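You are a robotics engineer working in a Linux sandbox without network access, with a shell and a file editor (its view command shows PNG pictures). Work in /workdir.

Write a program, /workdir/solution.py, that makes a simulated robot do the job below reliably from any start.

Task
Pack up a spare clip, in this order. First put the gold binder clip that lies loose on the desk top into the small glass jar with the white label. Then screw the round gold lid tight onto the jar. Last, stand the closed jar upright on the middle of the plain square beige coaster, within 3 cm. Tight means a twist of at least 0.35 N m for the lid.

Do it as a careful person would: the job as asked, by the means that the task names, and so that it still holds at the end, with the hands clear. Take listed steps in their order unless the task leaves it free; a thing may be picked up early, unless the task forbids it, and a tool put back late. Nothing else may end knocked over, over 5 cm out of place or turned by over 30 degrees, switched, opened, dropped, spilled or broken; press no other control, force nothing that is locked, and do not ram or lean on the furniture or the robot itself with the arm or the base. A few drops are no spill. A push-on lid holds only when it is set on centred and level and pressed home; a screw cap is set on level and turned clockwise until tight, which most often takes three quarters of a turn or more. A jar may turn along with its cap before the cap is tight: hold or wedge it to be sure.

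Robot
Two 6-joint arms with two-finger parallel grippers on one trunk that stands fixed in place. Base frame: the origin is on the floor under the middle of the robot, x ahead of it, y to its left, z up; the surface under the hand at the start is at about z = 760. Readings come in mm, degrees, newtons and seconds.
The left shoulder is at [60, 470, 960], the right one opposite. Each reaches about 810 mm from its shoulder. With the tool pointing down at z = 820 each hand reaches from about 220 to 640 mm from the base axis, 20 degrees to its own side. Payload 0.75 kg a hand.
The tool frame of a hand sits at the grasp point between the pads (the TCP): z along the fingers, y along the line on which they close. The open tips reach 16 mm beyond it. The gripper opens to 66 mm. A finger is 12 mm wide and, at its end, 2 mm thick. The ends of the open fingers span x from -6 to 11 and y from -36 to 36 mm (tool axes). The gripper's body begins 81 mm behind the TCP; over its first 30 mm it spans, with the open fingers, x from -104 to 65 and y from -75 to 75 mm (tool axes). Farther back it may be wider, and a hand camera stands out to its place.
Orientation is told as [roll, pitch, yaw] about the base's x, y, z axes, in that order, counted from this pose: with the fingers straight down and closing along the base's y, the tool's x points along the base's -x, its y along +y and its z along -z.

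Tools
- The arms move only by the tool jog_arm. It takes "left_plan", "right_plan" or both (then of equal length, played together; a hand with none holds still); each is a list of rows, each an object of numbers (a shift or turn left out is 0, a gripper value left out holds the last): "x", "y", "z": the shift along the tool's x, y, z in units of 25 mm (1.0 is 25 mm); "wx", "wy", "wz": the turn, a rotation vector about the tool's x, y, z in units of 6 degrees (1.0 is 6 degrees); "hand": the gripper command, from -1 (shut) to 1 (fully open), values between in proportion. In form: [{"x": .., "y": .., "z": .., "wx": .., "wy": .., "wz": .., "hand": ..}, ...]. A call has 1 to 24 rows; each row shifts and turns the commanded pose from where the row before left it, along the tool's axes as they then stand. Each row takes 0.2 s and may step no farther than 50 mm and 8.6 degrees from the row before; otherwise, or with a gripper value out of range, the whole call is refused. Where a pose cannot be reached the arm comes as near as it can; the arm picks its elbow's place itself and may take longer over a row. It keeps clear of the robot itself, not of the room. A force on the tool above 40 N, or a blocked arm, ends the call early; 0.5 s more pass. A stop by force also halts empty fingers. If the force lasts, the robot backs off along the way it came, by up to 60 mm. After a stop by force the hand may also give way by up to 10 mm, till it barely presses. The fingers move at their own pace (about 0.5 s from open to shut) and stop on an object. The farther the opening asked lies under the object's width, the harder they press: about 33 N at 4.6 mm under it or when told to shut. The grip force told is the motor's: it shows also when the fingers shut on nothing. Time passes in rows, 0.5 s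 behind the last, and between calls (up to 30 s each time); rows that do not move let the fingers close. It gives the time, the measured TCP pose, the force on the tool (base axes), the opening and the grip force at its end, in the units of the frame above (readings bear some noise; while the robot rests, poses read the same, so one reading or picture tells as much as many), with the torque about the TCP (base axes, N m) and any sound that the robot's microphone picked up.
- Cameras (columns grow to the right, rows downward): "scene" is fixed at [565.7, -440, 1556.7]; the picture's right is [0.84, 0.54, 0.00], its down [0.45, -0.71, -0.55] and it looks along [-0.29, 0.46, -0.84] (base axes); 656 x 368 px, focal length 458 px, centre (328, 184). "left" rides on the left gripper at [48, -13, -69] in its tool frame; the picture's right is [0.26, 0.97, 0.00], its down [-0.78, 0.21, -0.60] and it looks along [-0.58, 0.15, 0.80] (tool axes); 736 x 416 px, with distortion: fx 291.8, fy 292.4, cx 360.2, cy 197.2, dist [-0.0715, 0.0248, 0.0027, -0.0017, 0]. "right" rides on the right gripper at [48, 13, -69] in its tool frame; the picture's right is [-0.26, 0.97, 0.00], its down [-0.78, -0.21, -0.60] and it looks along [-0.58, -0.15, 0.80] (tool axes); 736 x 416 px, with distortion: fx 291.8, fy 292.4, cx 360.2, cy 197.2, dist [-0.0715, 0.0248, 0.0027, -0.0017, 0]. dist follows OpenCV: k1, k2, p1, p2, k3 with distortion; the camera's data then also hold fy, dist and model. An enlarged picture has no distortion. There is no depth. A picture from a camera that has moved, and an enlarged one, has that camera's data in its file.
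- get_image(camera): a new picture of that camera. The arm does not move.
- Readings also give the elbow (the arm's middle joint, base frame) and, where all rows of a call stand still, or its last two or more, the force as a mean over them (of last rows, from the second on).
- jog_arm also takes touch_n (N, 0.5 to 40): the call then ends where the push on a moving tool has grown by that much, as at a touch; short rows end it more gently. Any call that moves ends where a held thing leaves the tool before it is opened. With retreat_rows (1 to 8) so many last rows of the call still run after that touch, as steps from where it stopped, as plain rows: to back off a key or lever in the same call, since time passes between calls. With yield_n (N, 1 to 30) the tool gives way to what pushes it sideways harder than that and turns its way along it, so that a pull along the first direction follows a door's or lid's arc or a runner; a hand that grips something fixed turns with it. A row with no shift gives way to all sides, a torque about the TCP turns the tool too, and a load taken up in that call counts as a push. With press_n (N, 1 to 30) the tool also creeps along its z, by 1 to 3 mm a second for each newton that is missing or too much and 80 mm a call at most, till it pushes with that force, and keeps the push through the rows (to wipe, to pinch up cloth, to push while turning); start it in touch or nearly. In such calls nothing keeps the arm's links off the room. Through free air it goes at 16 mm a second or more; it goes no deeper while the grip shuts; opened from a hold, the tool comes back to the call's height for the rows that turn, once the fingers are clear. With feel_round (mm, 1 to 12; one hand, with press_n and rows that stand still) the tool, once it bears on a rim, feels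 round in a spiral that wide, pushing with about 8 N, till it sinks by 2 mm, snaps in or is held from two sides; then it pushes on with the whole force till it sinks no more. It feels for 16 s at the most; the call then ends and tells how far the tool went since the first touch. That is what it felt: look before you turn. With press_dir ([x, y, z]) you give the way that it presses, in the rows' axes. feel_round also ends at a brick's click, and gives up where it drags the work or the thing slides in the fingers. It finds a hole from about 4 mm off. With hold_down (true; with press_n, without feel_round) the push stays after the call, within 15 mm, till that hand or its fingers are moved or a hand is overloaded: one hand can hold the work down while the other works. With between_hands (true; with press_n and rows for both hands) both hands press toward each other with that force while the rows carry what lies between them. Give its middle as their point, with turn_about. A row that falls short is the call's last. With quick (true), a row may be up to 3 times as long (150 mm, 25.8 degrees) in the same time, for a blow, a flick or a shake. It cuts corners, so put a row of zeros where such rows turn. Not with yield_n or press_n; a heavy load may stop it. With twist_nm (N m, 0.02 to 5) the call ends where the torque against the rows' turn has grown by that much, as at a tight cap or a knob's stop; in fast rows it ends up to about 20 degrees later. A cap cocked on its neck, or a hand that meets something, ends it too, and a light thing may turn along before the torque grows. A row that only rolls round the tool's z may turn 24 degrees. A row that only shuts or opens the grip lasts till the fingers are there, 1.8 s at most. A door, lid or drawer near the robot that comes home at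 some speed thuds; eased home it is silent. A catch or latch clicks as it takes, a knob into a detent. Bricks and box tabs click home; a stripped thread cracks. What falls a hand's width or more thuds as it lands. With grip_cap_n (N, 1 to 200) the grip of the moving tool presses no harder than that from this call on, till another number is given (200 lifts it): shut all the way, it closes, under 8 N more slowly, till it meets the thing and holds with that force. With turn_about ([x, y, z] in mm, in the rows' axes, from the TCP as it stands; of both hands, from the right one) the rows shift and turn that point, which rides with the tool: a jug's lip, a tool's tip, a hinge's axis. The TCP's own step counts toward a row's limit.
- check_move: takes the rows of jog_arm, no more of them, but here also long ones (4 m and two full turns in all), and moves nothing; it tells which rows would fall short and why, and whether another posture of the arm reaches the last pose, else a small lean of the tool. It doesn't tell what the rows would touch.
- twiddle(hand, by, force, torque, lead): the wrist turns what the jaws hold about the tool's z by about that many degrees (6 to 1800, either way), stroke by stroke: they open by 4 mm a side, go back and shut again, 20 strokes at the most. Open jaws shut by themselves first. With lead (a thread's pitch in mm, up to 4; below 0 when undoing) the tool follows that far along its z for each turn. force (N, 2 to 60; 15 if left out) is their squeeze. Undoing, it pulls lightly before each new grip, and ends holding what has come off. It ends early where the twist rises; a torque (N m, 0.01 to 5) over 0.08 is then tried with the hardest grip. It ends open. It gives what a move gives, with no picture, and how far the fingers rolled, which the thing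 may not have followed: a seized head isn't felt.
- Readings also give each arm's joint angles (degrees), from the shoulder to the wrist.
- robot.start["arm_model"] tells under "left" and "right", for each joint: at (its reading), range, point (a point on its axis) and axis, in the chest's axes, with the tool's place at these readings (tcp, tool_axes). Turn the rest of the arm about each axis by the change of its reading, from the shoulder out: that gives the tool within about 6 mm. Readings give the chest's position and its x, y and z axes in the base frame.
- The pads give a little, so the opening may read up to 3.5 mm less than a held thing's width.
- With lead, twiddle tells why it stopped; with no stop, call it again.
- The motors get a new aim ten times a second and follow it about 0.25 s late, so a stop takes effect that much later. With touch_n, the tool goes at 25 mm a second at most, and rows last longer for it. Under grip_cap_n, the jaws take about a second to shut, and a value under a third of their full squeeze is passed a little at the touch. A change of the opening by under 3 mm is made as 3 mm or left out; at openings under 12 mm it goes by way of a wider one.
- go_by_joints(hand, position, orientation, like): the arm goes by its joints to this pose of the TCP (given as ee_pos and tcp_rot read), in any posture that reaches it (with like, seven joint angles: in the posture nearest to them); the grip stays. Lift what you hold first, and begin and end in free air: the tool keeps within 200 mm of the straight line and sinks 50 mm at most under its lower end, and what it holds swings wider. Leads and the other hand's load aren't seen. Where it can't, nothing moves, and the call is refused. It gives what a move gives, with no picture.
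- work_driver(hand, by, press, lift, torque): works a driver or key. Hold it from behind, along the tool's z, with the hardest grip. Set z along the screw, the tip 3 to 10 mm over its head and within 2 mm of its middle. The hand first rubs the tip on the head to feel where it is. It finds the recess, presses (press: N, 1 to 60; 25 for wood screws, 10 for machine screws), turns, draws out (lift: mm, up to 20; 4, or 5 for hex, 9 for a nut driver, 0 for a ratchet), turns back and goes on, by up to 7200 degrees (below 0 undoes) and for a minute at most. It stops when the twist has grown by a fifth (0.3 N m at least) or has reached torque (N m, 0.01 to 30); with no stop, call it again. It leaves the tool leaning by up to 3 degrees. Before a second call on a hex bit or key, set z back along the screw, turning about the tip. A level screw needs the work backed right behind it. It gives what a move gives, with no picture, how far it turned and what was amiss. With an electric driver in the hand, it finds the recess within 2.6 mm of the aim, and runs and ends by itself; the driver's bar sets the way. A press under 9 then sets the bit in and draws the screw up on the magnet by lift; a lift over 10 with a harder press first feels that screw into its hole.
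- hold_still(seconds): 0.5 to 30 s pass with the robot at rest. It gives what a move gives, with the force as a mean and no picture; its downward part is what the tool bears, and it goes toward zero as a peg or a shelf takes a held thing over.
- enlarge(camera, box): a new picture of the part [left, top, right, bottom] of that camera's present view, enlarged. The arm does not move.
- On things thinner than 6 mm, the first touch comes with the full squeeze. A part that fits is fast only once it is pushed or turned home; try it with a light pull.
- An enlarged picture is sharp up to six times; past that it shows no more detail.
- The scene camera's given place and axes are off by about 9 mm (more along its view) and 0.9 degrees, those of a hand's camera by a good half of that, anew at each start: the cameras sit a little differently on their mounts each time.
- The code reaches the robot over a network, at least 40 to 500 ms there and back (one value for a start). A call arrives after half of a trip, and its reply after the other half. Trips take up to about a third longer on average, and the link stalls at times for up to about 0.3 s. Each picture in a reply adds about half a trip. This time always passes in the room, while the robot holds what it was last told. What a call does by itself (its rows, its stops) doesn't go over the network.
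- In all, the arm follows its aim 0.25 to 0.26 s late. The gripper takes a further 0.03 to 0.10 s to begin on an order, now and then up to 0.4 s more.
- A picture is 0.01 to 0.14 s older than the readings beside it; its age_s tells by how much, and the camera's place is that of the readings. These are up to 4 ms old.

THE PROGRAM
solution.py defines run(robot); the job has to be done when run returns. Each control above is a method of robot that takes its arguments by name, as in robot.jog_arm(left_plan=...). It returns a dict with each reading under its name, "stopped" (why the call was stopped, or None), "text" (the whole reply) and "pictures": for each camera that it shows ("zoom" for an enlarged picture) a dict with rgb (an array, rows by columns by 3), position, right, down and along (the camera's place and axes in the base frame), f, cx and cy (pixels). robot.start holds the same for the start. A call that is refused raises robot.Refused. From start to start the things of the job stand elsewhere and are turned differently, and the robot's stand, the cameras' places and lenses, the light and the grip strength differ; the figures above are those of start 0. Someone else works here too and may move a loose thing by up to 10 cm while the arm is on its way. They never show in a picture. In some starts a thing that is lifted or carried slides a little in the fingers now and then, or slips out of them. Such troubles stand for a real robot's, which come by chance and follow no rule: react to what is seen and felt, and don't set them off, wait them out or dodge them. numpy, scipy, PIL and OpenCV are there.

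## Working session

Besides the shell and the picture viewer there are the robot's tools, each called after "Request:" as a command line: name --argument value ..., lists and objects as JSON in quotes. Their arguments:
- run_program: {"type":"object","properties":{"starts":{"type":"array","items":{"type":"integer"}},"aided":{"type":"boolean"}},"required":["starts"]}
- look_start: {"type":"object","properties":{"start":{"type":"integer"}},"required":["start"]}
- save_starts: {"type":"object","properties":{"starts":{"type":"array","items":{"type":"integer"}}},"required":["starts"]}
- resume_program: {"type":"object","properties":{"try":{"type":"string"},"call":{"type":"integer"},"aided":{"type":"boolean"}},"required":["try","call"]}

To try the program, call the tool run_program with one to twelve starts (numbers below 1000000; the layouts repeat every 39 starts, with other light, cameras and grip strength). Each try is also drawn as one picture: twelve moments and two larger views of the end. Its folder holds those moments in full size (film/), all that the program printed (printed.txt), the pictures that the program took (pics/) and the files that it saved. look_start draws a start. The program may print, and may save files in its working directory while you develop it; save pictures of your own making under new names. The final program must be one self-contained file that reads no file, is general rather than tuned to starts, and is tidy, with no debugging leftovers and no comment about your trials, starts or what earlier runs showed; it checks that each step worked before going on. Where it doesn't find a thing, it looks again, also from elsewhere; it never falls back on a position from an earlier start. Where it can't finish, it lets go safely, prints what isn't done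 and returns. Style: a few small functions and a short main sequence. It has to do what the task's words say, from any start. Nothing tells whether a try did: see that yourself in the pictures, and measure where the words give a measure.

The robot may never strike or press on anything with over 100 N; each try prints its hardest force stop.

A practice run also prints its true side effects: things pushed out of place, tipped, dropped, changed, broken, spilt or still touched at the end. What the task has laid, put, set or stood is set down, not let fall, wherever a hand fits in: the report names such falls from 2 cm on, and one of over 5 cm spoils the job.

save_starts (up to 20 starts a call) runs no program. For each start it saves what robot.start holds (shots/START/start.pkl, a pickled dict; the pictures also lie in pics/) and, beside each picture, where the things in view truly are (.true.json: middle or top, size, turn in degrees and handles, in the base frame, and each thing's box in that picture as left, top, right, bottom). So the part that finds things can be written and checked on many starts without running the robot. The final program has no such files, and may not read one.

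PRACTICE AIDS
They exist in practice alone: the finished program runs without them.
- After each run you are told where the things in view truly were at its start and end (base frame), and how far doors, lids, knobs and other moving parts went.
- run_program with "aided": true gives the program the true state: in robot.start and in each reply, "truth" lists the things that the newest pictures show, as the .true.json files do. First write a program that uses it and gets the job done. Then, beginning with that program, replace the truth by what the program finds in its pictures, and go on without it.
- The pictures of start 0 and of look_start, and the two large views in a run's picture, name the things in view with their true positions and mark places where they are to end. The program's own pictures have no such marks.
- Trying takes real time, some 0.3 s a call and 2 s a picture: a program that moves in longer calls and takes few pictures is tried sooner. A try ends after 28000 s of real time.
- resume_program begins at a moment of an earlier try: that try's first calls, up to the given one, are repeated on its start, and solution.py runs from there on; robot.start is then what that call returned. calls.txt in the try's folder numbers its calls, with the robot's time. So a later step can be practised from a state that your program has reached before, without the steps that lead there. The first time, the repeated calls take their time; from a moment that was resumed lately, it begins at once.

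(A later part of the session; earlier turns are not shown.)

```bash
cd /workdir; d=$(ls -d runs/*start23 | tail -1); grep -v enlarge $d/trace.txt | sed "s/'size'[^]]*], //; s/'name': //; s/, 'foot_top_z'//" | cut -c1-210
```

```text
  #1 1.6 jog_ r 5  [331.9, -169.9, 905.7] [0.0, 0.1, -0.1] F [10.1, 10.3, -1.1] T [-0.27, 0.09, 0.08] w 66.0 0.1 
mount [ 4.14  1.77 -1.96]
  #3 2.7 jog_ r 2  [357.3, -168.5, 917.3] [1.3, -1.2, 0.1] F [-12.2, -9.8, -1.5] T [0.25, -0.17, -0.06] w 66.0 0.1 
mount [ 4.15  1.77 -1.96]
  #5 5.2 jog_ r 9  [261.6, -357.9, 987.7] [1.0, -1.0, 0.1] F [10.2, 7.0, 1.8] T [0.05, -0.27, 0.02] w 66.0 0.1 
  #6 7.0 jog_ l 6  [329.0, 169.9, 917.0] [-1.2, -1.0, -0.1] F [1.8, -0.8, 6.2] T [0.22, 0.11, -0.05] w 66.0 0.0 
mount [-5.71  1.11 -5.88]
  #8 8.2 jog_ l 2  [360.4, 170.1, 903.2] [-0.1, 0.1, 0.1] F [-10.0, 9.4, -1.1] T [-0.19, -0.29, -0.03] w 66.0 0.0 
mount [0.1  3.36 3.07]
  #10 10.9 jog_ l 10  [262.6, 357.6, 988.6] [-0.9, -0.8, 0.0] F [8.7, -6.4, 1.3] T [-0.05, -0.34, 0.01] w 66.0 0.0 
  #11 14.3 jog_ l 14  [363.0, 33.1, 961.9] [0.7, 0.7, 0.0] F [-12.7, 19.1, -5.6] T [-0.26, -0.06, -0.01] w 66.0 0.1 
  #12 15.7 jog_ l 3  [358.9, 33.2, 890.9] [0.3, -0.2, 0.0] F [12.2, -17.3, 0.2] T [0.17, 0.23, -0.03] w 66.0 0.1 
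ring [386.18  23.1  833.01] [-2.13  1.13] 0.92566854
  #14 17.1 jog_ l 1  [356.5, 24.4, 885.9] [-1.0, -1.8, 0.0] F [10.8, -15.6, 0.3] T [0.21, 0.26, 0.0] w 66.0 0.0 
ring [385.9   23.03 832.92] [-0.31  0.31] 0.90659744
  #16 20.4 jog_ l 11  [372.1, -4.0, 889.2] [-3.3, -0.2, 59.8] F [-12.8, 21.0, -2.4] T [-0.26, -0.16, -0.02] w 66.0 0.2 
ring [387.39  21.26 833.14] [-0.16 -0.15] 0.9524689
TRUE {'binder clip', 'centre': [335.0, 112.0, 768.0], 'yaw': -149.0, 'tilt': 0: [760.0, 776.0]}
  #19 25.9 jog_ l 20  [335.3, 108.3, 902.3] [1.2, -2.4, -58.6] F [10.3, -14.4, -1.0] T [0.18, 0.1, -0.01] w 66.0 0.0 
  #20 27.1 jog_ l 3  [342.9, 102.7, 836.5] [1.5, -2.7, -59.3] F [1.3, -2.9, 4.7] T [0.2, 0.28, 0.01] w 66.0 0.1 
  #21 27.8 jog_ l 1  [338.8, 104.3, 833.2] [1.7, -2.3, -58.7] F [10.2, -12.0, -5.2] T [0.08, 0.13, 0.04] w 66.0 0.0 
clip [333.11 105.47 761.68] 118.98 0.83
  #23 29.5 jog_ l 2  [336.8, 97.6, 801.3] [1.6, -2.6, -61.0] F [0.2, -0.6, 4.2] T [0.2, 0.21, 0.12] w 66.0 0.1 
clip [333.11 104.63 760.29] 119.0 0.84
  #25 31.1 jog_ l 1  [336.4, 97.3, 800.0] [1.7, -2.4, -61.2] F [-3.0, 5.9, 3.9] T [-0.08, 0.01, 0.09] w 40.0 0.0 
  #26 32.1 jog_ l 2  [336.6, 96.1, 787.4] [1.6, -2.7, -61.3] F [0.6, -2.8, 5.1] T [0.29, 0.13, 0.01] w 40.0 0.0 
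  #27 32.9 jog_ l 1  [337.0, 97.3, 785.6] [1.6, -2.4, -61.1] F [-0.7, -0.8, 3.8] T [-0.16, -0.11, -0.03] w 40.0 0.1 
  #28 33.8 jog_ l 2  [337.6, 98.6, 780.5] [1.5, -2.2, -60.9] F [2.0, -2.4, 5.5] T [0.26, 0.19, 0.0] w 40.0 0.1 
want [336.99  97.64 780.29]
  #29 34.8 jog_ l 1  [337.7, 99.4, 779.9] [1.7, -2.1, -60.9] F [-0.5, 0.0, 6.5] T [0.2, 0.29, 0.07] w 23.9 26.0 
rel [ 6.7  -1.48 19.65] 23.9
  #30 36.4 jog_ l 5  [340.6, 95.6, 896.5] [1.7, -2.1, -60.9] F [-0.7, -0.4, -7.9] T [-0.14, -0.27, -0.01] w 23.9 25.7 
rel [ 6.06  0.2  20.87] [ 0.99 -0.01  0.17 -0.01 -1.   -0.    0.17  0.   -0.99] 0.93
TRUE {'binder clip', 'centre': [339.0, 109.0, 885.0], 'yaw': -149.0, 'tilt': 0: [877.0, 893.0]}
  #33 38.6 jog_ l 4  [388.9, 18.4, 897.7] [1.7, -2.3, -60.9] F [-13.4, 18.8, -2.9] T [-0.16, -0.19, -0.07] w 23.9 26.1 
  #34 39.4 jog_ l 1  [390.3, 16.3, 893.7] [1.8, -2.6, -60.9] F [2.4, -3.1, 5.9] T [0.28, 0.18, 0.0] w 23.9 25.5 
  #35 40.1 jog_ l 1  [389.2, 17.1, 893.5] [1.6, -2.3, -61.2] F [9.1, -14.4, -0.1] T [0.02, -0.11, -0.01] w 23.9 25.9 
ring [387.3   25.61 833.31] 0.7586606
  #37 41.3 jog_ l 1  [387.9, 23.3, 867.9] [1.4, -2.1, -61.0] F [15.7, -21.3, -1.8] T [0.29, 0.06, -0.06] w 23.9 26.3 
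  #38 42.1 jog_ l 1  [389.9, 22.9, 871.6] [1.8, -2.3, -61.0] F [0.1, 1.2, -7.3] T [-0.1, 0.08, -0.01] w 23.9 25.8 
ring [387.5   25.73 833.38] 0.5043417
  #40 43.2 jog_ l 1  [389.7, 21.3, 871.8] [1.5, -2.6, -61.0] F [4.6, -5.3, 4.4] T [0.3, 0.14, -0.03] w 23.9 25.8 
  #41 44.0 jog_ l 1  [389.9, 21.6, 871.5] [1.6, -2.6, -61.0] F [-1.2, 1.7, 3.4] T [-0.24, -0.07, 0.0] w 23.9 26.5 
  #42 44.8 jog_ l 1  [390.0, 21.9, 870.1] [1.6, -2.5, -61.0] F [1.1, -1.4, 5.4] T [0.17, 0.25, -0.02] w 23.9 25.7 
TRUE {'binder clip', 'centre': [388.0, 36.0, 858.0], 'yaw': -150.0, 'tilt': 0: [850.0, 866.0]}
{'clip jar', 'centre': [390.0, 32.0, 804.0], 'yaw': -60.0, 'tilt': 0: [760.0, 848.0]}
  #44 45.9 jog_ l 1  [389.9, 22.3, 869.3] [1.7, -2.4, -61.0] F [-5.1, 8.0, 2.4] T [-0.3, -0.13, -0.03] w 35.9 0.1 
  #45 46.9 jog_ l 2  [391.3, 20.8, 895.5] [1.9, -1.9, -60.8] F [1.2, 0.2, -7.7] T [-0.16, -0.28, 0.0] w 35.9 0.1 
  #46 47.8 jog_ l 1  [391.4, 20.5, 896.7] [1.9, -1.9, -60.8] F [6.6, -7.8, -6.0] T [0.04, -0.08, -0.01] w 66.0 0.1 
  #47 49.0 jog_ l 3  [413.0, -22.8, 899.3] [3.1, -14.3, -61.5] F [-7.1, 11.4, 1.3] T [0.34, 0.03, -0.01] w 66.0 0.1 
TRUE {'binder clip', 'centre': [388.0, 34.0, 772.0], 'yaw': -62.0, 'tilt': 0: [764.0, 780.0]}
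  #50 53.2 jog_ l 17  [263.5, 357.8, 989.7] [-3.4, -3.5, -0.2] F [9.9, -5.9, 1.2] T [-0.07, -0.36, -0.02] w 66.0 0.0 
  #51 56.6 jog_ r 14  [346.7, -49.8, 931.2] [0.4, 1.3, 55.8] F [-10.8, -17.8, -3.1] T [0.22, -0.16, -0.03] w 66.0 0.0 
  #52 59.2 jog_ r 12  [341.0, -43.9, 911.4] [0.3, -48.4, 56.4] F [9.9, 13.8, -5.2] T [-0.26, 0.15, 0.12] w 66.0 0.0 
  #53 60.7 jog_ r 4  [341.9, -39.5, 848.7] [0.2, -72.0, 57.1] F [2.4, 2.5, 5.5] T [-0.19, 0.06, 0.08] w 66.0 0.0 
  #54 61.5 jog_ r 1  [342.2, -46.0, 827.1] [0.2, -70.3, 56.0] F [2.4, 2.6, 6.1] T [-0.16, 0.1, 0.08] w 66.0 0.0 
side [405.01  21.39 832.02] [-1.74  0.75] 0.63440317
  #56 63.1 jog_ r 2  [375.6, -20.7, 808.9] [-5.8, -70.2, 61.8] F [-7.5, -8.2, 7.7] T [0.29, -0.14, -0.09] w 66.0 0.0 
side [402.55  20.74 831.76] [ 0.49 -0.6 ] 0.51930207
  #58 64.6 jog_ r 1  [379.7, -14.4, 807.1] [-3.8, -70.5, 60.4] F [-7.9, -9.6, 7.7] T [0.2, -0.13, -0.06] w 66.0 0.0 
  #59 66.0 jog_ r 4  [400.5, 14.0, 807.4] [-3.5, -70.5, 59.9] F [-7.7, -10.8, 7.5] T [0.27, -0.14, -0.08] w 66.0 0.1 
  #60 66.7 jog_ r 1  [399.6, 15.3, 807.4] [-3.2, -70.5, 59.7] F [-7.2, -11.2, 7.5] T [0.22, -0.19, 0.09] w 66.0 0.0 
want [398.79  15.04 807.38]
side [400.43  21.86 832.53] [-1.94 -0.95] 0.44844475
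  #62 68.6 jog_ r 1  [399.5, 16.0, 807.5] [-3.1, -70.5, 59.5] F [-4.1, -7.3, 8.0] T [-0.07, -0.03, 0.03] w 55.2 26.5 
TRUE {'clip jar', 'centre': [392.0, 31.0, 804.0], 'yaw': -60.0, 'tilt': 0: [760.0, 848.0]}
  #64 72.1 jog_ l 14  [362.9, 29.3, 958.2] [-1.7, -0.9, 56.6] F [-12.0, 19.1, -6.3] T [-0.19, -0.19, -0.05] w 66.0 0.1 
  #65 73.2 jog_ l 3  [371.1, 0.5, 898.9] [-1.4, -1.0, 56.7] F [-11.9, 19.9, -1.7] T [0.25, 0.19, 0.01] w 66.0 0.1 
ring [391.44  23.58 830.18] [3.38 4.66] 0.52013904
  #67 74.5 jog_ l 2  [371.6, -1.7, 932.2] [-1.8, -0.9, 56.8] F [-4.8, 7.6, -6.5] T [-0.18, -0.26, -0.01] w 66.0 0.0 
TRUE {'lid', 'centre': [470.0, 140.0, 767.0], 'yaw': -90.0, 'tilt': 0: [760.0, 775.0]}
  #69 76.6 jog_ l 7  [469.7, 141.0, 914.2] [-2.0, -0.8, 30.4] F [17.8, -14.5, 1.1] T [0.29, 0.16, 0.0] w 66.0 0.2 
  #70 78.0 jog_ l 4  [473.2, 136.0, 834.8] [-2.6, -1.5, 29.7] F [2.3, -1.6, 4.0] T [0.12, 0.32, 0.01] w 66.0 0.2 
  #71 78.8 jog_ l 1  [469.6, 140.1, 826.6] [-2.2, -1.6, 29.8] F [16.9, -13.8, -3.5] T [0.15, 0.32, 0.05] w 66.0 0.0 
  #72 79.6 jog_ l 1  [469.8, 140.2, 831.5] [-2.5, -1.8, 29.8] F [12.6, -9.8, -6.0] T [-0.31, -0.2, 0.02] w 66.0 0.0 
lid [468.22 133.32 762.29] 0.97
  #74 81.2 jog_ l 2  [467.9, 133.9, 805.1] [-2.5, -1.5, 30.3] F [-6.4, 6.1, 3.2] T [0.15, 0.28, -0.01] w 66.0 0.1 
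lid [467.82 132.52 761.66] 0.97
  #76 82.8 jog_ l 2  [468.2, 133.1, 787.4] [-2.4, -1.5, 30.0] F [-10.7, 8.6, 3.7] T [0.12, 0.35, 0.08] w 66.0 0.1 
  #77 83.5 jog_ l 1  [472.1, 130.5, 789.1] [-2.8, -1.8, 29.9] F [-14.5, 12.0, 3.2] T [-0.26, -0.17, 0.05] w 66.0 0.1 
  #78 84.3 jog_ l 1  [469.6, 133.8, 785.5] [-2.1, -1.8, 29.8] F [15.2, -13.1, -5.2] T [0.13, 0.31, 0.06] w 66.0 0.0 
  #79 85.1 jog_ l 1  [468.1, 133.8, 786.0] [-2.3, -1.5, 30.0] F [13.3, -12.5, -7.1] T [0.23, 0.08, -0.08] w 66.0 0.1 
  #80 85.9 jog_ l 1  [469.9, 132.5, 790.5] [-2.4, -1.5, 30.0] F [-3.5, 1.9, -5.9] T [-0.13, -0.32, -0.04] w 66.0 0.0 
  #81 86.7 jog_ l 1  [469.7, 134.2, 787.0] [-2.6, -1.6, 30.2] F [15.2, -12.8, -4.6] T [0.29, 0.14, -0.01] w 66.0 0.0 
  #82 87.7 jog_ l 2  [471.5, 132.7, 783.3] [-2.9, -1.6, 30.1] F [-14.6, 12.2, 2.6] T [-0.29, -0.17, 0.04] w 66.0 0.0 
want [469.55 133.52 781.66]
  #83 88.7 jog_ l 1  [471.8, 132.8, 783.0] [-2.9, -1.7, 30.0] F [-11.0, 8.9, 2.3] T [-0.17, -0.02, 0.05] w 46.2 25.9 
rel [ 3.62  1.93 21.32] 46.2
  #84 90.5 jog_ l 6  [474.6, 131.0, 904.0] [-2.4, -1.6, 30.2] F [0.0, 0.4, -7.3] T [-0.23, -0.2, 0.01] w 46.2 25.7 
rel [ 3.45  0.56 20.83] [-0.1  -3.74] 0.9
TRUE {'lid', 'centre': [473.0, 136.0, 890.0], 'yaw': -90.0, 'tilt': 0: [882.0, 897.0]}
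  #87 94.1 jog_ l 12  [395.5, 33.5, 904.8] [-2.2, 5.3, 101.4] F [-11.3, 16.4, 0.3] T [0.35, 0.11, 0.01] w 46.2 25.7 
  #88 94.9 jog_ l 1  [394.7, 31.0, 901.2] [-1.9, 6.1, 102.0] F [3.0, -2.0, 5.7] T [0.28, 0.11, -0.04] w 46.2 26.2 
  #89 95.6 jog_ l 1  [393.5, 32.0, 898.8] [-1.6, 5.6, 101.8] F [1.9, -1.0, 3.0] T [-0.13, -0.11, 0.02] w 46.2 26.0 
ring [391.93  23.22 832.57] 0.35966158
  #91 97.0 jog_ l 2  [393.8, 29.6, 874.1] [-1.6, 5.4, 101.6] F [2.1, -2.3, 5.4] T [0.17, 0.31, 0.06] w 46.2 25.9 
  #92 97.8 jog_ l 1  [393.4, 30.4, 871.0] [-2.0, 5.6, 101.6] F [13.9, -18.5, 1.5] T [0.28, 0.24, -0.04] w 46.2 26.0 
  #93 98.6 jog_ l 1  [392.3, 30.1, 871.4] [-1.7, 5.7, 101.8] F [-1.6, 2.7, -6.7] T [-0.17, -0.29, -0.07] w 46.2 25.9 
ring [391.83  23.04 833.96] 0.23871708
  #95 99.7 jog_ l 1  [392.5, 29.4, 873.7] [-1.7, 5.7, 101.8] F [-6.7, 8.0, 1.1] T [0.21, 0.13, -0.02] w 46.2 25.8 
  #96 100.5 jog_ l 1  [392.7, 28.9, 870.9] [-1.9, 5.5, 101.6] F [-11.8, 16.9, -0.5] T [-0.08, 0.11, 0.04] w 46.2 26.0 
TRUE {'lid', 'centre': [395.0, 34.0, 856.0], 'yaw': -19.0, 'tilt': 4: [847.0, 865.0]}
{'clip jar', 'centre': [392.0, 33.0, 804.0], 'yaw': -60.0, 'tilt': 0: [760.0, 848.0]}
  #99 102.9 jog_ l 8 {'press_n': 4} [393.8, 26.9, 870.2] [-2.1, 5.8, 101.4] F [-5.8, 8.1, 9.2] T [0.16, 0.39, -0.01] w 46.2 26.2 
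foot [ 2.34 -1.07 15.71]
TRUE {'lid', 'centre': [396.0, 33.0, 855.0], 'yaw': -19.0, 'tilt': 1: [847.0, 863.0]}
  #102 107.1 jog_ l 15 {'press_n': 4, 'twist_nm': 0.5} [383.8, 15.5, 871.8] [-7.1, -1.3, 11.7] F [3.2, -11.4, 13.3] T [0.57, 0.56, 0.19] w 46.2 26.1 
foot [-11.48  -9.65  17.11]
TRUE {'lid', 'centre': [384.0, 22.0, 857.0], 'yaw': -109.0, 'tilt': 5: [847.0, 867.0]}
{'clip jar', 'centre': [393.0, 33.0, 804.0], 'yaw': -60.0, 'tilt': 0: [760.0, 848.0]}
  #104 108.2 jog_ l 1  [392.6, 24.3, 867.3] [-6.3, -2.0, 11.5] F [1.2, -2.5, 5.4] T [0.2, 0.29, 0.01] w 58.2 0.0 
  #105 109.8 jog_ l 5  [392.1, 25.6, 864.1] [-1.9, 5.7, 100.6] F [-7.9, 9.9, 0.3] T [-0.23, -0.02, 0.07] w 58.2 0.0 
  #106 111.0 jog_ l 1  [393.1, 26.1, 864.0] [-2.0, 5.8, 101.5] F [-8.3, 9.4, 0.4] T [-0.19, -0.32, -0.02] w 0.0 20.2 
  #107 115.1 jog_ l 15 {'press_n': 4, 'twist_nm': 0.5} [394.4, 22.2, 837.9] [-6.1, -1.9, 12.2] F [-6.3, 7.4, 9.7] T [0.29, 0.28, 0.2] w 0.0 20.5 
foot [ -0.73  -2.57 -16.85]
TRUE None
None
  #109 120.8 jog_ l 1  [394.9, 21.8, 837.9] [-6.1, -2.1, 11.7] F [-2.0, 1.7, 12.1] T [0.21, 0.2, 0.01] w 0.0 0.0 
  #110 123.0 jog_ l 5  [391.9, 18.4, 842.1] [-2.4, 6.3, 98.7] F [-7.4, 6.3, 13.2] T [-0.07, 0.11, -0.53] w 3.7 0.1 
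  #111 124.0 jog_ l 1  [391.9, 18.7, 838.9] [-2.1, 6.2, 100.7] F [-6.1, 6.5, 7.4] T [0.26, 0.12, -0.02] w 0.0 20.1 
  #112 127.0 jog_ l 15 {'press_n': 4, 'twist_nm': 0.5} [393.4, 18.2, 838.7] [-6.5, 2.9, 52.8] F [4.5, -6.5, 1.5] T [0.23, 0.28, -0.01] w 0.0 20.0 stopped in row 11 (left hand): the torque grew by the amount ask
foot [ -0.65  -9.05 -15.84]
TRUE None
None
  #115 132.8 jog_ l 1  [393.2, 18.0, 838.9] [-6.5, 2.8, 52.7] F [2.6, -2.9, 1.1] T [0.18, 0.14, 0.03] w 0.0 0.1 
  #116 134.5 jog_ l 5  [398.4, 17.7, 951.1] [-6.7, 2.6, 52.6] F [-0.2, 0.0, -5.6] T [-0.13, -0.27, -0.01] w 66.0 0.0 
  #117 135.5 jog_ r 1  [406.3, 17.2, 815.7] [-3.3, -71.6, 58.6] F [3.6, 0.9, 2.0] T [0.04, -0.06, 0.06] w 65.5 0.1 
TRUE None
```

```bash
cd /workdir; cat dev/core.py; cat dev/wrap.py
```

```text
"""Put the binder clip into the jar, screw the lid on and stand the jar on the coaster.

Lengths are in mm, angles in degrees, places in the base frame.
"""
import cv2
import numpy as np
from scipy import ndimage
from scipy.optimize import least_squares
from scipy.spatial.transform import Rotation

DESK = 760.0
UP = np.array([0.0, 0.0, 1.0])
TOOL_DOWN = np.diag([-1.0, 1.0, -1.0])

# The things: heights are counted from their feet.
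JAR_HEIGHT, JAR_WIDTH = 88.0, 56.0
RING_HEIGHT, RING_RADIUS = 73.5, 21.9
LID_HEIGHT, LID_RADIUS = 14.7, 23.4
CLIP_WIDTH = 25.0
COASTER_SIDE, COASTER_HEIGHT = 90.0, 4.0

# The gripper, in tool axes.
FULL_OPENING = 66.0
TIP = np.array([4.0, 0.0, 16.0])
TIP_CORNER = np.array([9.3, 0.0, 16.0])
DEAD_BAND = np.radians([0.2, 1.9, 0.6, 0.2, 0.2, 0.2])

RNG = np.random.default_rng(0)


class Trouble(Exception):
    """A step did not work."""


# ---------------------------------------------------------------- geometry

def unit(vector):
    return vector / np.linalg.norm(vector, axis=-1, keepdims=True)


def turn(degrees):
    """Rotation matrix (or matrices) of a rotation vector given in degrees."""
    return Rotation.from_rotvec(np.radians(degrees)).as_matrix()


def turn_vector(matrix):
    return np.degrees(Rotation.from_matrix(matrix).as_rotvec())


def tilt_onto(start, goal):
    """The smallest rotation that takes one direction to another."""
    return Rotation.align_vectors([goal], [start])[0].as_matrix()


def angle(one, other):
    return np.degrees(np.arccos(np.clip(unit(one) @ unit(other), -1, 1)))


def heading(vector):
    return np.degrees(np.arctan2(vector[1], vector[0]))


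def level(yaw):
    return turn(UP * yaw)[:, 0]


def apart(one, other):
    """Distance as seen from above."""
    return np.linalg.norm(np.asarray(one)[..., :2] - np.asarray(other)[..., :2], axis=-1)


def at_height(place, z):
    return np.array([place[0], place[1], z], float)


def circle(radius, z=0.0, count=48):
    phi = np.linspace(0, 2 * np.pi, count, endpoint=False)
    return np.column_stack([radius * np.cos(phi), radius * np.sin(phi), np.full(count, z)])


LID_SHAPE = np.vstack([circle(LID_RADIUS), circle(LID_RADIUS, LID_HEIGHT - 1), circle(LID_RADIUS - 1, LID_HEIGHT)])
# The clip's body is a wedge; its origin is the foot of its spine, and its wire handles point along x.
CLIP_SHAPE = np.array([[x, y, z] for x, z in ((-14.0, 7.2), (-14.0, 8.8), (0.0, 15.6), (0.0, 0.4))
                       for y in (-CLIP_WIDTH / 2, CLIP_WIDTH / 2)])


# ---------------------------------------------------------------- pictures

def ramp(values, low, high):
    return np.clip((values - low) / (high - low), 0, 1).astype(np.float32)


class View:
    """An undistorted picture with the place and axes of its camera."""

    def __init__(self, picture):
        self.rgb = picture["rgb"]
        self.place = np.array(picture["position"], float)
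        self.axes = np.column_stack([picture[key] for key in ("right", "down", "along")])
        self.focal = picture["f"]
        self.centre = np.array([picture["cx"], picture["cy"]]) - 0.5

    def pixel(self, points):
        local = (points - self.place) @ self.axes
        return self.centre + self.focal * local[..., :2] / np.maximum(local[..., 2:], 1.0)

    def on_plane(self, pixel, z):
        ray = self.axes @ np.append((pixel - self.centre) / self.focal, 1.0)
        return self.place + ray * (z - self.place[2]) / ray[2]

    def scale(self, point):
        """Pixels per mm at that point."""
        return self.focal / max((point - self.place) @ self.axes[:, 2], 1.0)

    def colours(self, full=0.55):
        """Two maps from 0 to 1: gold (strongly coloured, or mirroring a lamp) and black (the robot)."""
        rgb = cv2.GaussianBlur(self.rgb.astype(np.float32), (0, 0), 1.0)
        red, blue, light = rgb[..., 0], rgb[..., 2], rgb.mean(axis=2)
        lit = light > 0.5 * np.percentile(light, 80)
        usual = np.median(light[lit])
        warmth = np.log((red + 0.05 * usual) / (blue + 0.05 * usual))
        black = ramp(rgb.max(axis=2) / usual, 0.3, 0.18)
        coloured = ramp(warmth - np.median(warmth[lit]), 0.25, full)
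        glinting = ramp(light / usual, 1.35, 1.55) * ramp(red, 205, 225)
        return np.maximum(coloured, glinting), black


def sample(image, pixels):
    flat = np.moveaxis(pixels, -1, 0)[::-1]
    return ndimage.map_coordinates(image, flat, order=1)


def climb(score, spread, rounds=16, count=120):
    """The offsets near zero with the best score, by a random search that narrows in."""
    mean, scatter = np.zeros(len(spread)), np.diag(np.square(spread, dtype=float))
    for _ in range(rounds):
        tries = RNG.multivariate_normal(mean, scatter, count)
        best = tries[np.argsort(-score(tries))[:count // 6]]
        scatter = 0.3 * scatter + 0.7 * (best - mean).T @ (best - mean) / len(best)
        mean = best.mean(axis=0)
    return mean


def sight_axes(view, point):
    """Two directions across the line of sight to a point, and the one along it."""
    return tilt_onto(view.axes[:, 2], point - view.place) @ view.axes


def ring_scores(view, gold, centres, axes):
    """How much of a thin gold band shows where the jar's ring would lie, for each pose."""
    spokes = circle(1.0) @ np.swapaxes(axes, -1, -2)
    points = centres[:, None] + RING_RADIUS * spokes
    across = unit(np.cross(np.cross(axes[..., None, :, 2], spokes), points - view.place))
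    across *= np.sign((across * spokes).sum(axis=-1, keepdims=True))
    inside, inner, outer, outside = (sample(gold, view.pixel(points + step * across))
                                     for step in (-2.2, -0.8, 0.8, 2.2))
    return (np.minimum(inner, outer) - 0.7 * outside - 0.3 * inside).clip(0).mean(axis=1)


def fit_ring(view, guess, reach, tilt, axis=UP, hidden=None):
    """Centre, axis and score of the jar's ring near a guess."""
    gold = view.colours(full=1.0)[0]
    if hidden is not None:
        gold[outline(view, hidden) > 0] = 0
    sight, axes, scale = sight_axes(view, guess), tilt_onto(UP, axis), view.scale(guess)
    steps = np.arange(-reach, reach + 0.1, 1.2)
    depths = np.linspace(-1, 1, 5) * min(reach, 14)
    grid = guess + np.stack(np.meshgrid(steps, steps, depths), -1).reshape(-1, 3) @ sight.T
    soft = cv2.GaussianBlur(gold, (0, 0), 0.6 * scale)
    centre = grid[np.argmax(ring_scores(view, soft, grid, axes))]
    sharp = cv2.GaussianBlur(gold, (0, 0), 0.35 * scale)

    def pose(offsets):
        return centre + offsets[..., :3] @ sight.T, axes @ turn(offsets[..., 3:])

    found = climb(lambda tries: ring_scores(view, sharp, *pose(tries)), [1, 1, 4, tilt, tilt, 0], 24, 300)
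    centres, axes_found = pose(found[None])
    return centres[0], axes_found[0][:, 2], ring_scores(view, gold, centres, axes_found)[0]


def outline(view, points):
    """Mask of a convex solid in the picture."""
    mask = np.zeros(view.rgb.shape[:2], np.uint8)
    corners = np.clip(view.pixel(points) * 16, -1e5, 1e5).astype(np.int32)
    return cv2.fillConvexPoly(mask, cv2.convexHull(corners), 1, shift=4)


def gold_cover(view):
    """A function that sums, inside a convex solid's outline, +1 for gold, 0 for black and -1 for the rest."""
    gold, black = view.colours()
    evidence = 2 * gold - 1 + black * (1 - gold)
    running = np.cumsum(evidence, axis=1, dtype=float)
    height, width = gold.shape

    def cover(points):
        hull = cv2.convexHull(view.pixel(points).astype(np.float32))[:, 0]
        hull = np.roll(hull, -np.argmin(hull[:, 1]), axis=0)
        low = np.argmax(hull[:, 1])
        rows = np.arange(max(np.ceil(hull[0, 1]), 0), min(hull[low, 1], height - 1))
        ends = []
        for side in (hull[:low + 1], np.vstack([hull[:1], hull[:low - 1:-1]])):
            columns = np.clip(np.interp(rows, side[:, 1], side[:, 0]) - 0.5, 0, width - 1)
            ends.append(ndimage.map_coordinates(running, [rows, columns], order=1))
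        return np.sum(ends[0] - ends[1])

    return cover


def fit_solid(view, shape, place, axes, spread):
    """Place, axes and match (1 is perfect) of a gold solid near a guess."""
    cover, sight = gold_cover(view), sight_axes(view, place)
    middle = shape.mean(axis=0)

    def pose(offsets):
        turned = axes @ turn(offsets[3:])
        return place + sight @ offsets[:3] + (axes - turned) @ middle, turned

    def corners(offsets):
        origin, turned = pose(offsets)
        return origin + shape @ turned.T

    found = climb(lambda tries: np.array([cover(corners(one)) for one in tries]), spread, 22)
    return *pose(found), solid_match(view, corners(found))


def solid_match(view, corners):
    """The share of gold inside a solid's outline, less that in a band around it."""
    gold, black = view.colours()
    inside = outline(view, corners)
    band = cv2.dilate(inside, np.ones((3, 3), np.uint8), iterations=int(3 * view.scale(corners[0])) + 1) - inside
    seen = np.maximum(1 - black, gold)
    share = (gold * inside).sum() / max((seen * inside).sum(), 0.5 * inside.sum(), 1)
    return share - (gold * band).sum() / max(band.sum(), 1)


def tip_corners(view, tcp, tool, opening):
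    """For each finger: where its tip's sharp corner belongs, and the pixel at which it shows."""
    light = cv2.GaussianBlur(view.rgb.max(axis=2).astype(np.float32), (0, 0), 1.0)
    dark = cv2.morphologyEx((light < 0.4 * np.percentile(light, 70)).astype(np.uint8), cv2.MORPH_OPEN, np.ones((3, 3)))
    pixels = np.column_stack(np.nonzero(dark)[::-1]).astype(float)
    corners, shown = [], []
    for side in (-1, 1):
        corner = tcp + tool @ ((TIP_CORNER + [0, opening / 2, 0]) * [1, side, 1])
        expected = view.pixel(corner)
        outward = view.pixel(corner + tool @ [1, -0.7 * side, 0]) - expected
        near = pixels[np.linalg.norm(pixels - expected, axis=1) < 15 * view.scale(corner)]
        if not len(near):
            raise Trouble("the fingertips do not show")
        corners.append(corner)
        shown.append(near[np.argmax(near @ outward)])
    return np.array(corners), np.array(shown)


# ---------------------------------------------------------------- hands

class Hand:
    """One arm. Its readings tell shifts well, but its tool leans by some degrees; `lean` makes up for that."""

    def __init__(self, robot, side):
        self.robot, self.side = robot, side
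        self.reading = robot.start
        self.model = robot.start["arm_model"][side]
        self.chest = np.array(robot.start["chest position"])
        self.shoulder = self.chest + self.model["point"][1]
        self.lean = np.eye(3)
        self.last_way = np.zeros(6)
        camera = View(robot.start["pictures"][side])
        tcp, tool = self.pose()
        self.mount, self.mount_axes = (camera.place - tcp) @ tool, tool.T @ camera.axes
        self.mount_error = np.zeros(3)

    def read(self, name):
        return np.array(self.reading[f"{self.side}_{name}"], float)

    def pose(self):
        tool = Rotation.from_euler("xyz", self.read("tcp_rot"), degrees=True).as_matrix() @ TOOL_DOWN
        return self.read("ee_pos"), self.lean @ tool

    def jacobian(self):
        """Shift (mm) and turn (rad) of the tool for a turn (rad) of each joint."""
        rotation, offset, columns = np.eye(3), self.chest, []
        for joint in (0, 1, 3, 4, 5, 6):
            axis, point = unit(np.array(self.model["axis"][joint])), np.array(self.model["point"][joint])
            pivot = offset + rotation @ point
            columns.append([*np.cross(rotation @ axis, self.read("ee_pos") - pivot), *rotation @ axis])
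            rotation = rotation @ turn(axis * (self.read("joint angles")[joint] - self.model["at"][joint]))
            offset = pivot - rotation @ point
        return np.array(columns).T

    def joint_ways(self, shift, spin):
        """The way each joint turns for that move; joints that hardly turn keep their last way."""
        weights = np.repeat([1.0, 200.0], 3)
        need = np.linalg.lstsq(self.jacobian() * weights[:, None], np.r_[shift, np.radians(spin)] * weights, 0.01)[0]
        return np.where(np.abs(need) > np.radians(0.12), np.sign(need), self.last_way)

    def jog(self, rows, **options):
        self.reading = self.robot.jog_arm(**{f"{self.side}_plan": rows}, **options)
        return self.reading["stopped"]

    def follow(self, poses, **options):
        """Go through tool poses; joints that reverse get their dead band added. Tells why it stopped, if it did."""
        tcp, tool = self.pose()
        shift, spin = poses[-1][0] - tcp, turn_vector(poses[-1][1] @ tool.T)
        way = self.joint_ways(shift, spin)
        slack = self.jacobian() @ ((way - self.last_way) * DEAD_BAND / 2)
        rows = []
        for place, axes in poses:
            place, axes = place + slack[:3], turn(np.degrees(slack[3:])) @ axes
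            step = np.r_[(place - tcp) @ (self.lean.T @ tool) / 25, turn_vector(tool.T @ axes) / 6]
            rows.append(dict(zip(("x", "y", "z", "wx", "wy", "wz"), step.tolist())))
            tcp, tool = place, axes
        for first in range(0, len(rows), 24):
            stopped = self.jog(rows[first:first + 24], **options)
            if stopped:
                break
        self.last_way = self.joint_ways(shift, spin) if len(rows) > 3 else way
        return stopped

    def move(self, place, axes=None, within=np.inf, pace=25.0):
        """Go straight to a pose, and correct until the tool is within so many mm of it."""
        axes = self.pose()[1] if axes is None else axes
        for _ in range(7):
            tcp, tool = self.pose()
            spin = turn_vector(axes @ tool.T)
            count = int(max(np.linalg.norm(place - tcp) / pace, np.linalg.norm(spin) / 6)) + 1
            stopped = self.follow([(tcp + (place - tcp) * part, turn(spin * part) @ tool)
                                   for part in np.arange(1, count + 1) / count])
            if stopped:
                raise Trouble(f"the {self.side} arm was stopped: {stopped}")
            tcp, tool = self.pose()
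            if np.linalg.norm((place - tcp) * [1, 1, 0.6]) < within and np.linalg.norm(turn_vector(axes @ tool.T)) < 0.5 + within:
                return

    def rise(self, z, pace=25.0):
        self.move(at_height(self.pose()[0], z), pace=pace)

    def grip(self, opening):
        self.jog([{"hand": 2 * opening / FULL_OPENING - 1}])
        return self.read("width")

    def outward(self, place):
        return heading(place - self.shoulder)

    def downward(self, place, yaw):
        """Tool axes with the fingers down, leaning outward as far as it takes to reach the place."""
        across = np.cross(level(self.outward(place)), UP)
        for tilt in range(46):
            axes = turn(across * tilt) @ turn(UP * yaw) @ TOOL_DOWN
            if np.linalg.norm(place - 200 * axes[:, 2] - self.shoulder) < 582:
                break
        return axes

    def look(self, point, radius):
        """An enlarged picture of so many mm around a point, with the tool's pose at that moment."""
        tcp, tool = self.pose()
        camera = View(self.robot.start["pictures"][self.side])
        camera.place, camera.axes = tcp + tool @ (self.mount + self.mount_error), tool @ self.mount_axes
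        view = enlarge(self.robot, self.side, camera, camera.pixel(point), radius * camera.scale(point))
        read_tool = view.axes @ self.mount_axes.T
        view.tcp, view.tool = view.place - read_tool @ self.mount, self.lean @ read_tool
        view.place = view.tcp + view.tool @ (self.mount + self.mount_error)
        view.axes = view.tool @ self.mount_axes
        return view

    def measure_mount(self):
        """Where the camera sits on the hand, as an offset from its nominal place, judged by the fingertips."""
        tcp, tool = self.pose()
        view = self.look(tcp + tool @ TIP, 34)
        corners, shown = tip_corners(view, view.tcp, view.tool, self.read("width"))
        fit = least_squares(lambda error: (view.pixel(corners - view.tool @ error) - shown).ravel(), np.zeros(3))
        return self.mount_error + fit.x


def enlarge(robot, name, camera, pixel, half_height):
    size = np.array(camera.rgb.shape[1::-1])
    half = size / 2 * np.clip(2 * half_height / size[1], 1 / 6, 1)
    pixel = np.clip(pixel, half, size - half)
    box = np.round(np.r_[pixel - half, pixel + half]).astype(int).tolist()
    return View(robot.enlarge(camera=name, box=box)["pictures"]["zoom"])
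"""Logging proxy for development."""
import pickle, numpy as np
class Proxy:
    def __init__(s,robot): s._r=robot; s.start=robot.start; s.Refused=robot.Refused; s.n=0; s.f=open('trace.txt','w'); s.last=robot.start
    def note(s,*a):
        print(*[np.round(x,2) if isinstance(x,(np.ndarray,float)) else x for x in a],file=s.f,flush=True)
    def true(s,name):
        for t in s.last.get('truth',[]):
            if t['name']==name: return t
    def __getattr__(s,name):
        def call(**k):
            r=getattr(s._r,name)(**k); s.n+=1; s.last=r
            if 'time' in r:
                h='left' if 'left_plan' in k or k.get('hand')=='left' else 'right'
                o={a:b for a,b in k.items() if not a.endswith('plan')}
                s.note(f'  #{s.n}',r['time'],name[:4],h[0],len(k.get(h+'_plan',[])),o or '',r[h+'_ee_pos'],r[h+'_tcp_rot'],'F',r[h+'_contact_force'],'T',r[h+'_torque'],'w',r[h+'_width'],r[h+'_finger_force'],r['stopped'] or '',*[l for l in r['text'].split('\n') if not l.startswith(('left','right','chest','time'))])
            else: s.note(f'  #{s.n}',name,k if name!='check_move' else r['text'])
            return r
        return call
```

```bash
cd /workdir; cat solution.py; ls runs/009_start23 runs/009_start23/pics
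```

```text
import sys; sys.path.insert(0,'/workdir/dev')
from core import *
from wrap import Proxy
np.set_printoptions(suppress=True,linewidth=200)
def run(robot):
    robot=Proxy(robot); note=robot.note
    def T(n):
        robot.enlarge(camera='scene',box=[0,0,656,368]); t=robot.true(n); note('TRUE',t); return t
    L,R=Hand(robot,'left'),Hand(robot,'right')
    for H,sg in((R,-1),(L,1)):
        for x in(330,360):
            H.move(np.array([x,sg*170,905.]),TOOL_DOWN); e=H.measure_mount(); note('mount',e)
        H.mount_error=e
        H.move(np.array([260,sg*360,980.]),TOOL_DOWN)
    jar=np.array(robot.start['truth'][[t['name'] for t in robot.start['truth']].index('clip jar')]['centre']); ring=at_height(jar,DESK+RING_HEIGHT)
    def sight(H,ring,yaw):
        p=ring-30*level(yaw)+UP*55
        H.move(p,H.downward(p,yaw)); v=H.look(ring,45)
        c,n,s=fit_ring(v,ring,22,4); fix=tilt_onto(n,UP); H.lean=fix@H.lean; c=v.tcp+fix@(c-v.tcp)
        note('ring',c,np.degrees(n[:2]),s); return c
    L.move(ring+[-30,0,130],TOOL_DOWN)
    ring=sight(L,ring,0); ring=sight(L,ring,0); ring=sight(L,ring,60)
    t=T('binder clip'); yaw=t['yaw']-90; A=turn(UP*yaw); clip=at_height(t['centre'],ring[2]-RING_HEIGHT)-level(yaw)
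    ty=(yaw+90)%180-90
    L.move(at_height(clip,900),L.downward(clip,ty))
    for h in(75,38):
        p=clip-4*A[:,0]+4*level(ty)+UP*h; L.move(p,L.downward(p,ty),within=3); v=L.look(clip,22+h/4)
        clip,A,m=fit_solid(v,CLIP_SHAPE,clip,A,[5,5,3,0,0,6]); note('clip',clip,heading(A[:,0]),m); ty=(heading(A[:,0])+90)%180-90
    L.grip(40)
    ax=L.downward(clip,ty); p=clip-4*A[:,0]+UP*4-ax@TIP
    L.move(p+UP*6,ax,within=1.2,pace=10); L.move(p,ax,pace=5); note('want',p)
    w=L.grip(0); tcp,tool=L.pose(); rel=(clip-tcp)@tool; relA=tool.T@A; note('rel',rel,w)
    L.rise(900); v=L.look(L.pose()[0]+L.pose()[1]@rel,25)
    c,A,m=fit_solid(v,CLIP_SHAPE,v.tcp+v.tool@rel,v.tool@relA,[2,2,0,3,6,3]); rel=(c-v.tcp)@v.tool; relA=v.tool.T@A; note('rel',rel,relA.ravel(),m); T('binder clip')
    ax=L.downward(ring,ty)
    for h in(25,4):
        p=ring+UP*(14.5+h)+2*ax@relA[:,0]-ax@rel
        L.move(p,ax,within=1.5); v=L.look(ring,36); ring,n,s=fit_ring(v,ring,6,0,hidden=v.tcp+(rel+CLIP_SHAPE@relA.T)@v.tool.T); note('ring',ring,s)
    p=ring+UP*(14.5+1)+2*ax@relA[:,0]-ax@rel; L.move(p,ax,within=1.); T('binder clip'); note(robot.true('clip jar'))
    L.grip(36); L.rise(900); L.grip(66); 
    p=ring+55*level(ty)+UP*60; L.move(p,L.downward(p,ty)); L.look(ring-UP*40,45); T('binder clip')
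    L.move(np.array([260,360,980.]),TOOL_DOWN)
    # hold
    az=R.outward(ring); u=level(az); ax=turn(np.cross(u,UP)*70)@turn(UP*az)@TOOL_DOWN
    R.move(ring-85*u+UP*100,turn(UP*az)@TOOL_DOWN); R.move(ring-85*u+UP*70,ax); rr=ring.copy()
    for back,z in((85,-5),(50,-22)):
        R.move(rr-back*u+UP*z,ax,within=3); v=R.look(rr,42); c,n,s=fit_ring(v,rr,24,4); fix=tilt_onto(n,UP); R.lean=fix@R.lean; rr=v.tcp+fix@(c-v.tcp); note('side',rr,np.degrees(n[:2]),s)
    p=rr-UP*29-ax@[2,0,8]; R.move(p-35*u,ax,within=1.5); R.move(p,ax,within=2,pace=10); note('want',p)
    v=R.look(rr,36); c,n,s=fit_ring(v,rr,8,2); note('side',c,np.degrees(n[:2]),s)
    R.grip(0); T('clip jar')
    L.move(ring+[-30,0,130],turn(UP*az)@TOOL_DOWN)
    p=ring-30*u+UP*65; L.move(p); v=L.look(ring,40); ring,n,s=fit_ring(v,ring,10,3); note('ring',ring,np.degrees(n[:2]),s)
    L.rise(930)
    lid=at_height(T('lid')['centre'],ring[2]-RING_HEIGHT); ty=30
    L.move(at_height(lid,920),L.downward(lid,ty))
    for h in(75,40):
        p=lid+UP*h; L.move(p,L.downward(p,ty),within=3); v=L.look(lid,32+h/4)
        lid,A,m=fit_solid(v,LID_SHAPE,lid,np.eye(3),[5,5,4,0,0,0]); note('lid',lid,m)
    ax=L.downward(lid,ty); p=lid+UP*4-ax@[2,0,16]
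    L.move(p+UP*6,ax,within=1.2,pace=10); L.move(p,ax,pace=5); note('want',p)
    w=L.grip(0); tcp,tool=L.pose(); rel=(lid-tcp)@tool; relA=tool.T; note('rel',rel,w)
    L.rise(910); v=L.look(L.pose()[0]+L.pose()[1]@rel,36)
    c,A,m=fit_solid(v,LID_SHAPE,v.tcp+v.tool@rel,v.tool@relA,[2,2,2,3,3,0]); rel=(c-v.tcp)@v.tool; relA=v.tool.T@A; note('rel',rel,np.degrees(relA[:2,2]),m); T('lid')
    ax=turn(UP*(az+45))@TOOL_DOWN; ax=tilt_onto(ax@relA[:,2],n)@ax
    for h in(35,5):
        p=ring+n*(14.5+h)-ax@rel
        L.move(p,ax,within=1.2); v=L.look(ring,36); ring,_,s=fit_ring(v,ring,5,0,n,hidden=v.tcp+(rel+LID_SHAPE@relA.T)@v.tool.T); note('ring',ring,s)
    p=ring+n*(14.5+2)-ax@rel; L.move(p,ax,within=.8); T('lid'); note(robot.true('clip jar')); R.look(rr+UP*15,36)
    L.jog([{}]*8,press_n=4); note('foot',L.pose()[0]+L.pose()[1]@rel-ring); T('lid'); R.look(rr+UP*15,36)
    for k in range(7):
        st=L.jog([{'wz':1}]*15,press_n=4,twist_nm=0.5); note('foot',L.pose()[0]+L.pose()[1]@rel-ring); T('lid'); note(robot.true('clip jar'))
        if st: break
        L.grip(58); L.jog([{'wz':-3}]*5); L.grip(0)
    R.look(rr+UP*15,36)
    L.grip(66); L.rise(950); R.grip(66); T('lid')
runs/009_start23:
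calls.txt
film
film.png
pics
printed.txt
solution.py
trace.txt

runs/009_start23/pics:
000_left.json
000_left.png
000_right.json
000_right.png
000_scene.json
000_scene.png
002_zoom.json
002_zoom.png
004_zoom.json
004_zoom.png
008_zoom.json
008_zoom.png
010_zoom.json
010_zoom.png
015_zoom.json
015_zoom.png
018_zoom.json
018_zoom.png
020_zoom.json
020_zoom.png
021_zoom.json
021_zoom.png
026_zoom.json
026_zoom.png
028_zoom.json
028_zoom.png
037_zoom.json
037_zoom.png
038_zoom.json
038_zoom.png
042_zoom.json
042_zoom.png
046_zoom.json
046_zoom.png
050_zoom.json
050_zoom.png
056_zoom.json
056_zoom.png
057_zoom.json
057_zoom.png
065_zoom.json
065_zoom.png
067_zoom.json
067_zoom.png
072_zoom.json
072_zoom.png
074_zoom.json
074_zoom.png
078_zoom.json
078_zoom.png
080_zoom.json
080_zoom.png
086_zoom.json
086_zoom.png
088_zoom.json
088_zoom.png
100_zoom.json
100_zoom.png
101_zoom.json
101_zoom.png
106_zoom.json
106_zoom.png
110_zoom.json
110_zoom.png
114_zoom.json
114_zoom.png
115_zoom.json
115_zoom.png
117_zoom.json
117_zoom.png
118_zoom.json
118_zoom.png
121_zoom.json
121_zoom.png
127_zoom.json
127_zoom.png
133_zoom.json
133_zoom.png
134_zoom.json
134_zoom.png
139_zoom.json
139_zoom.png
```

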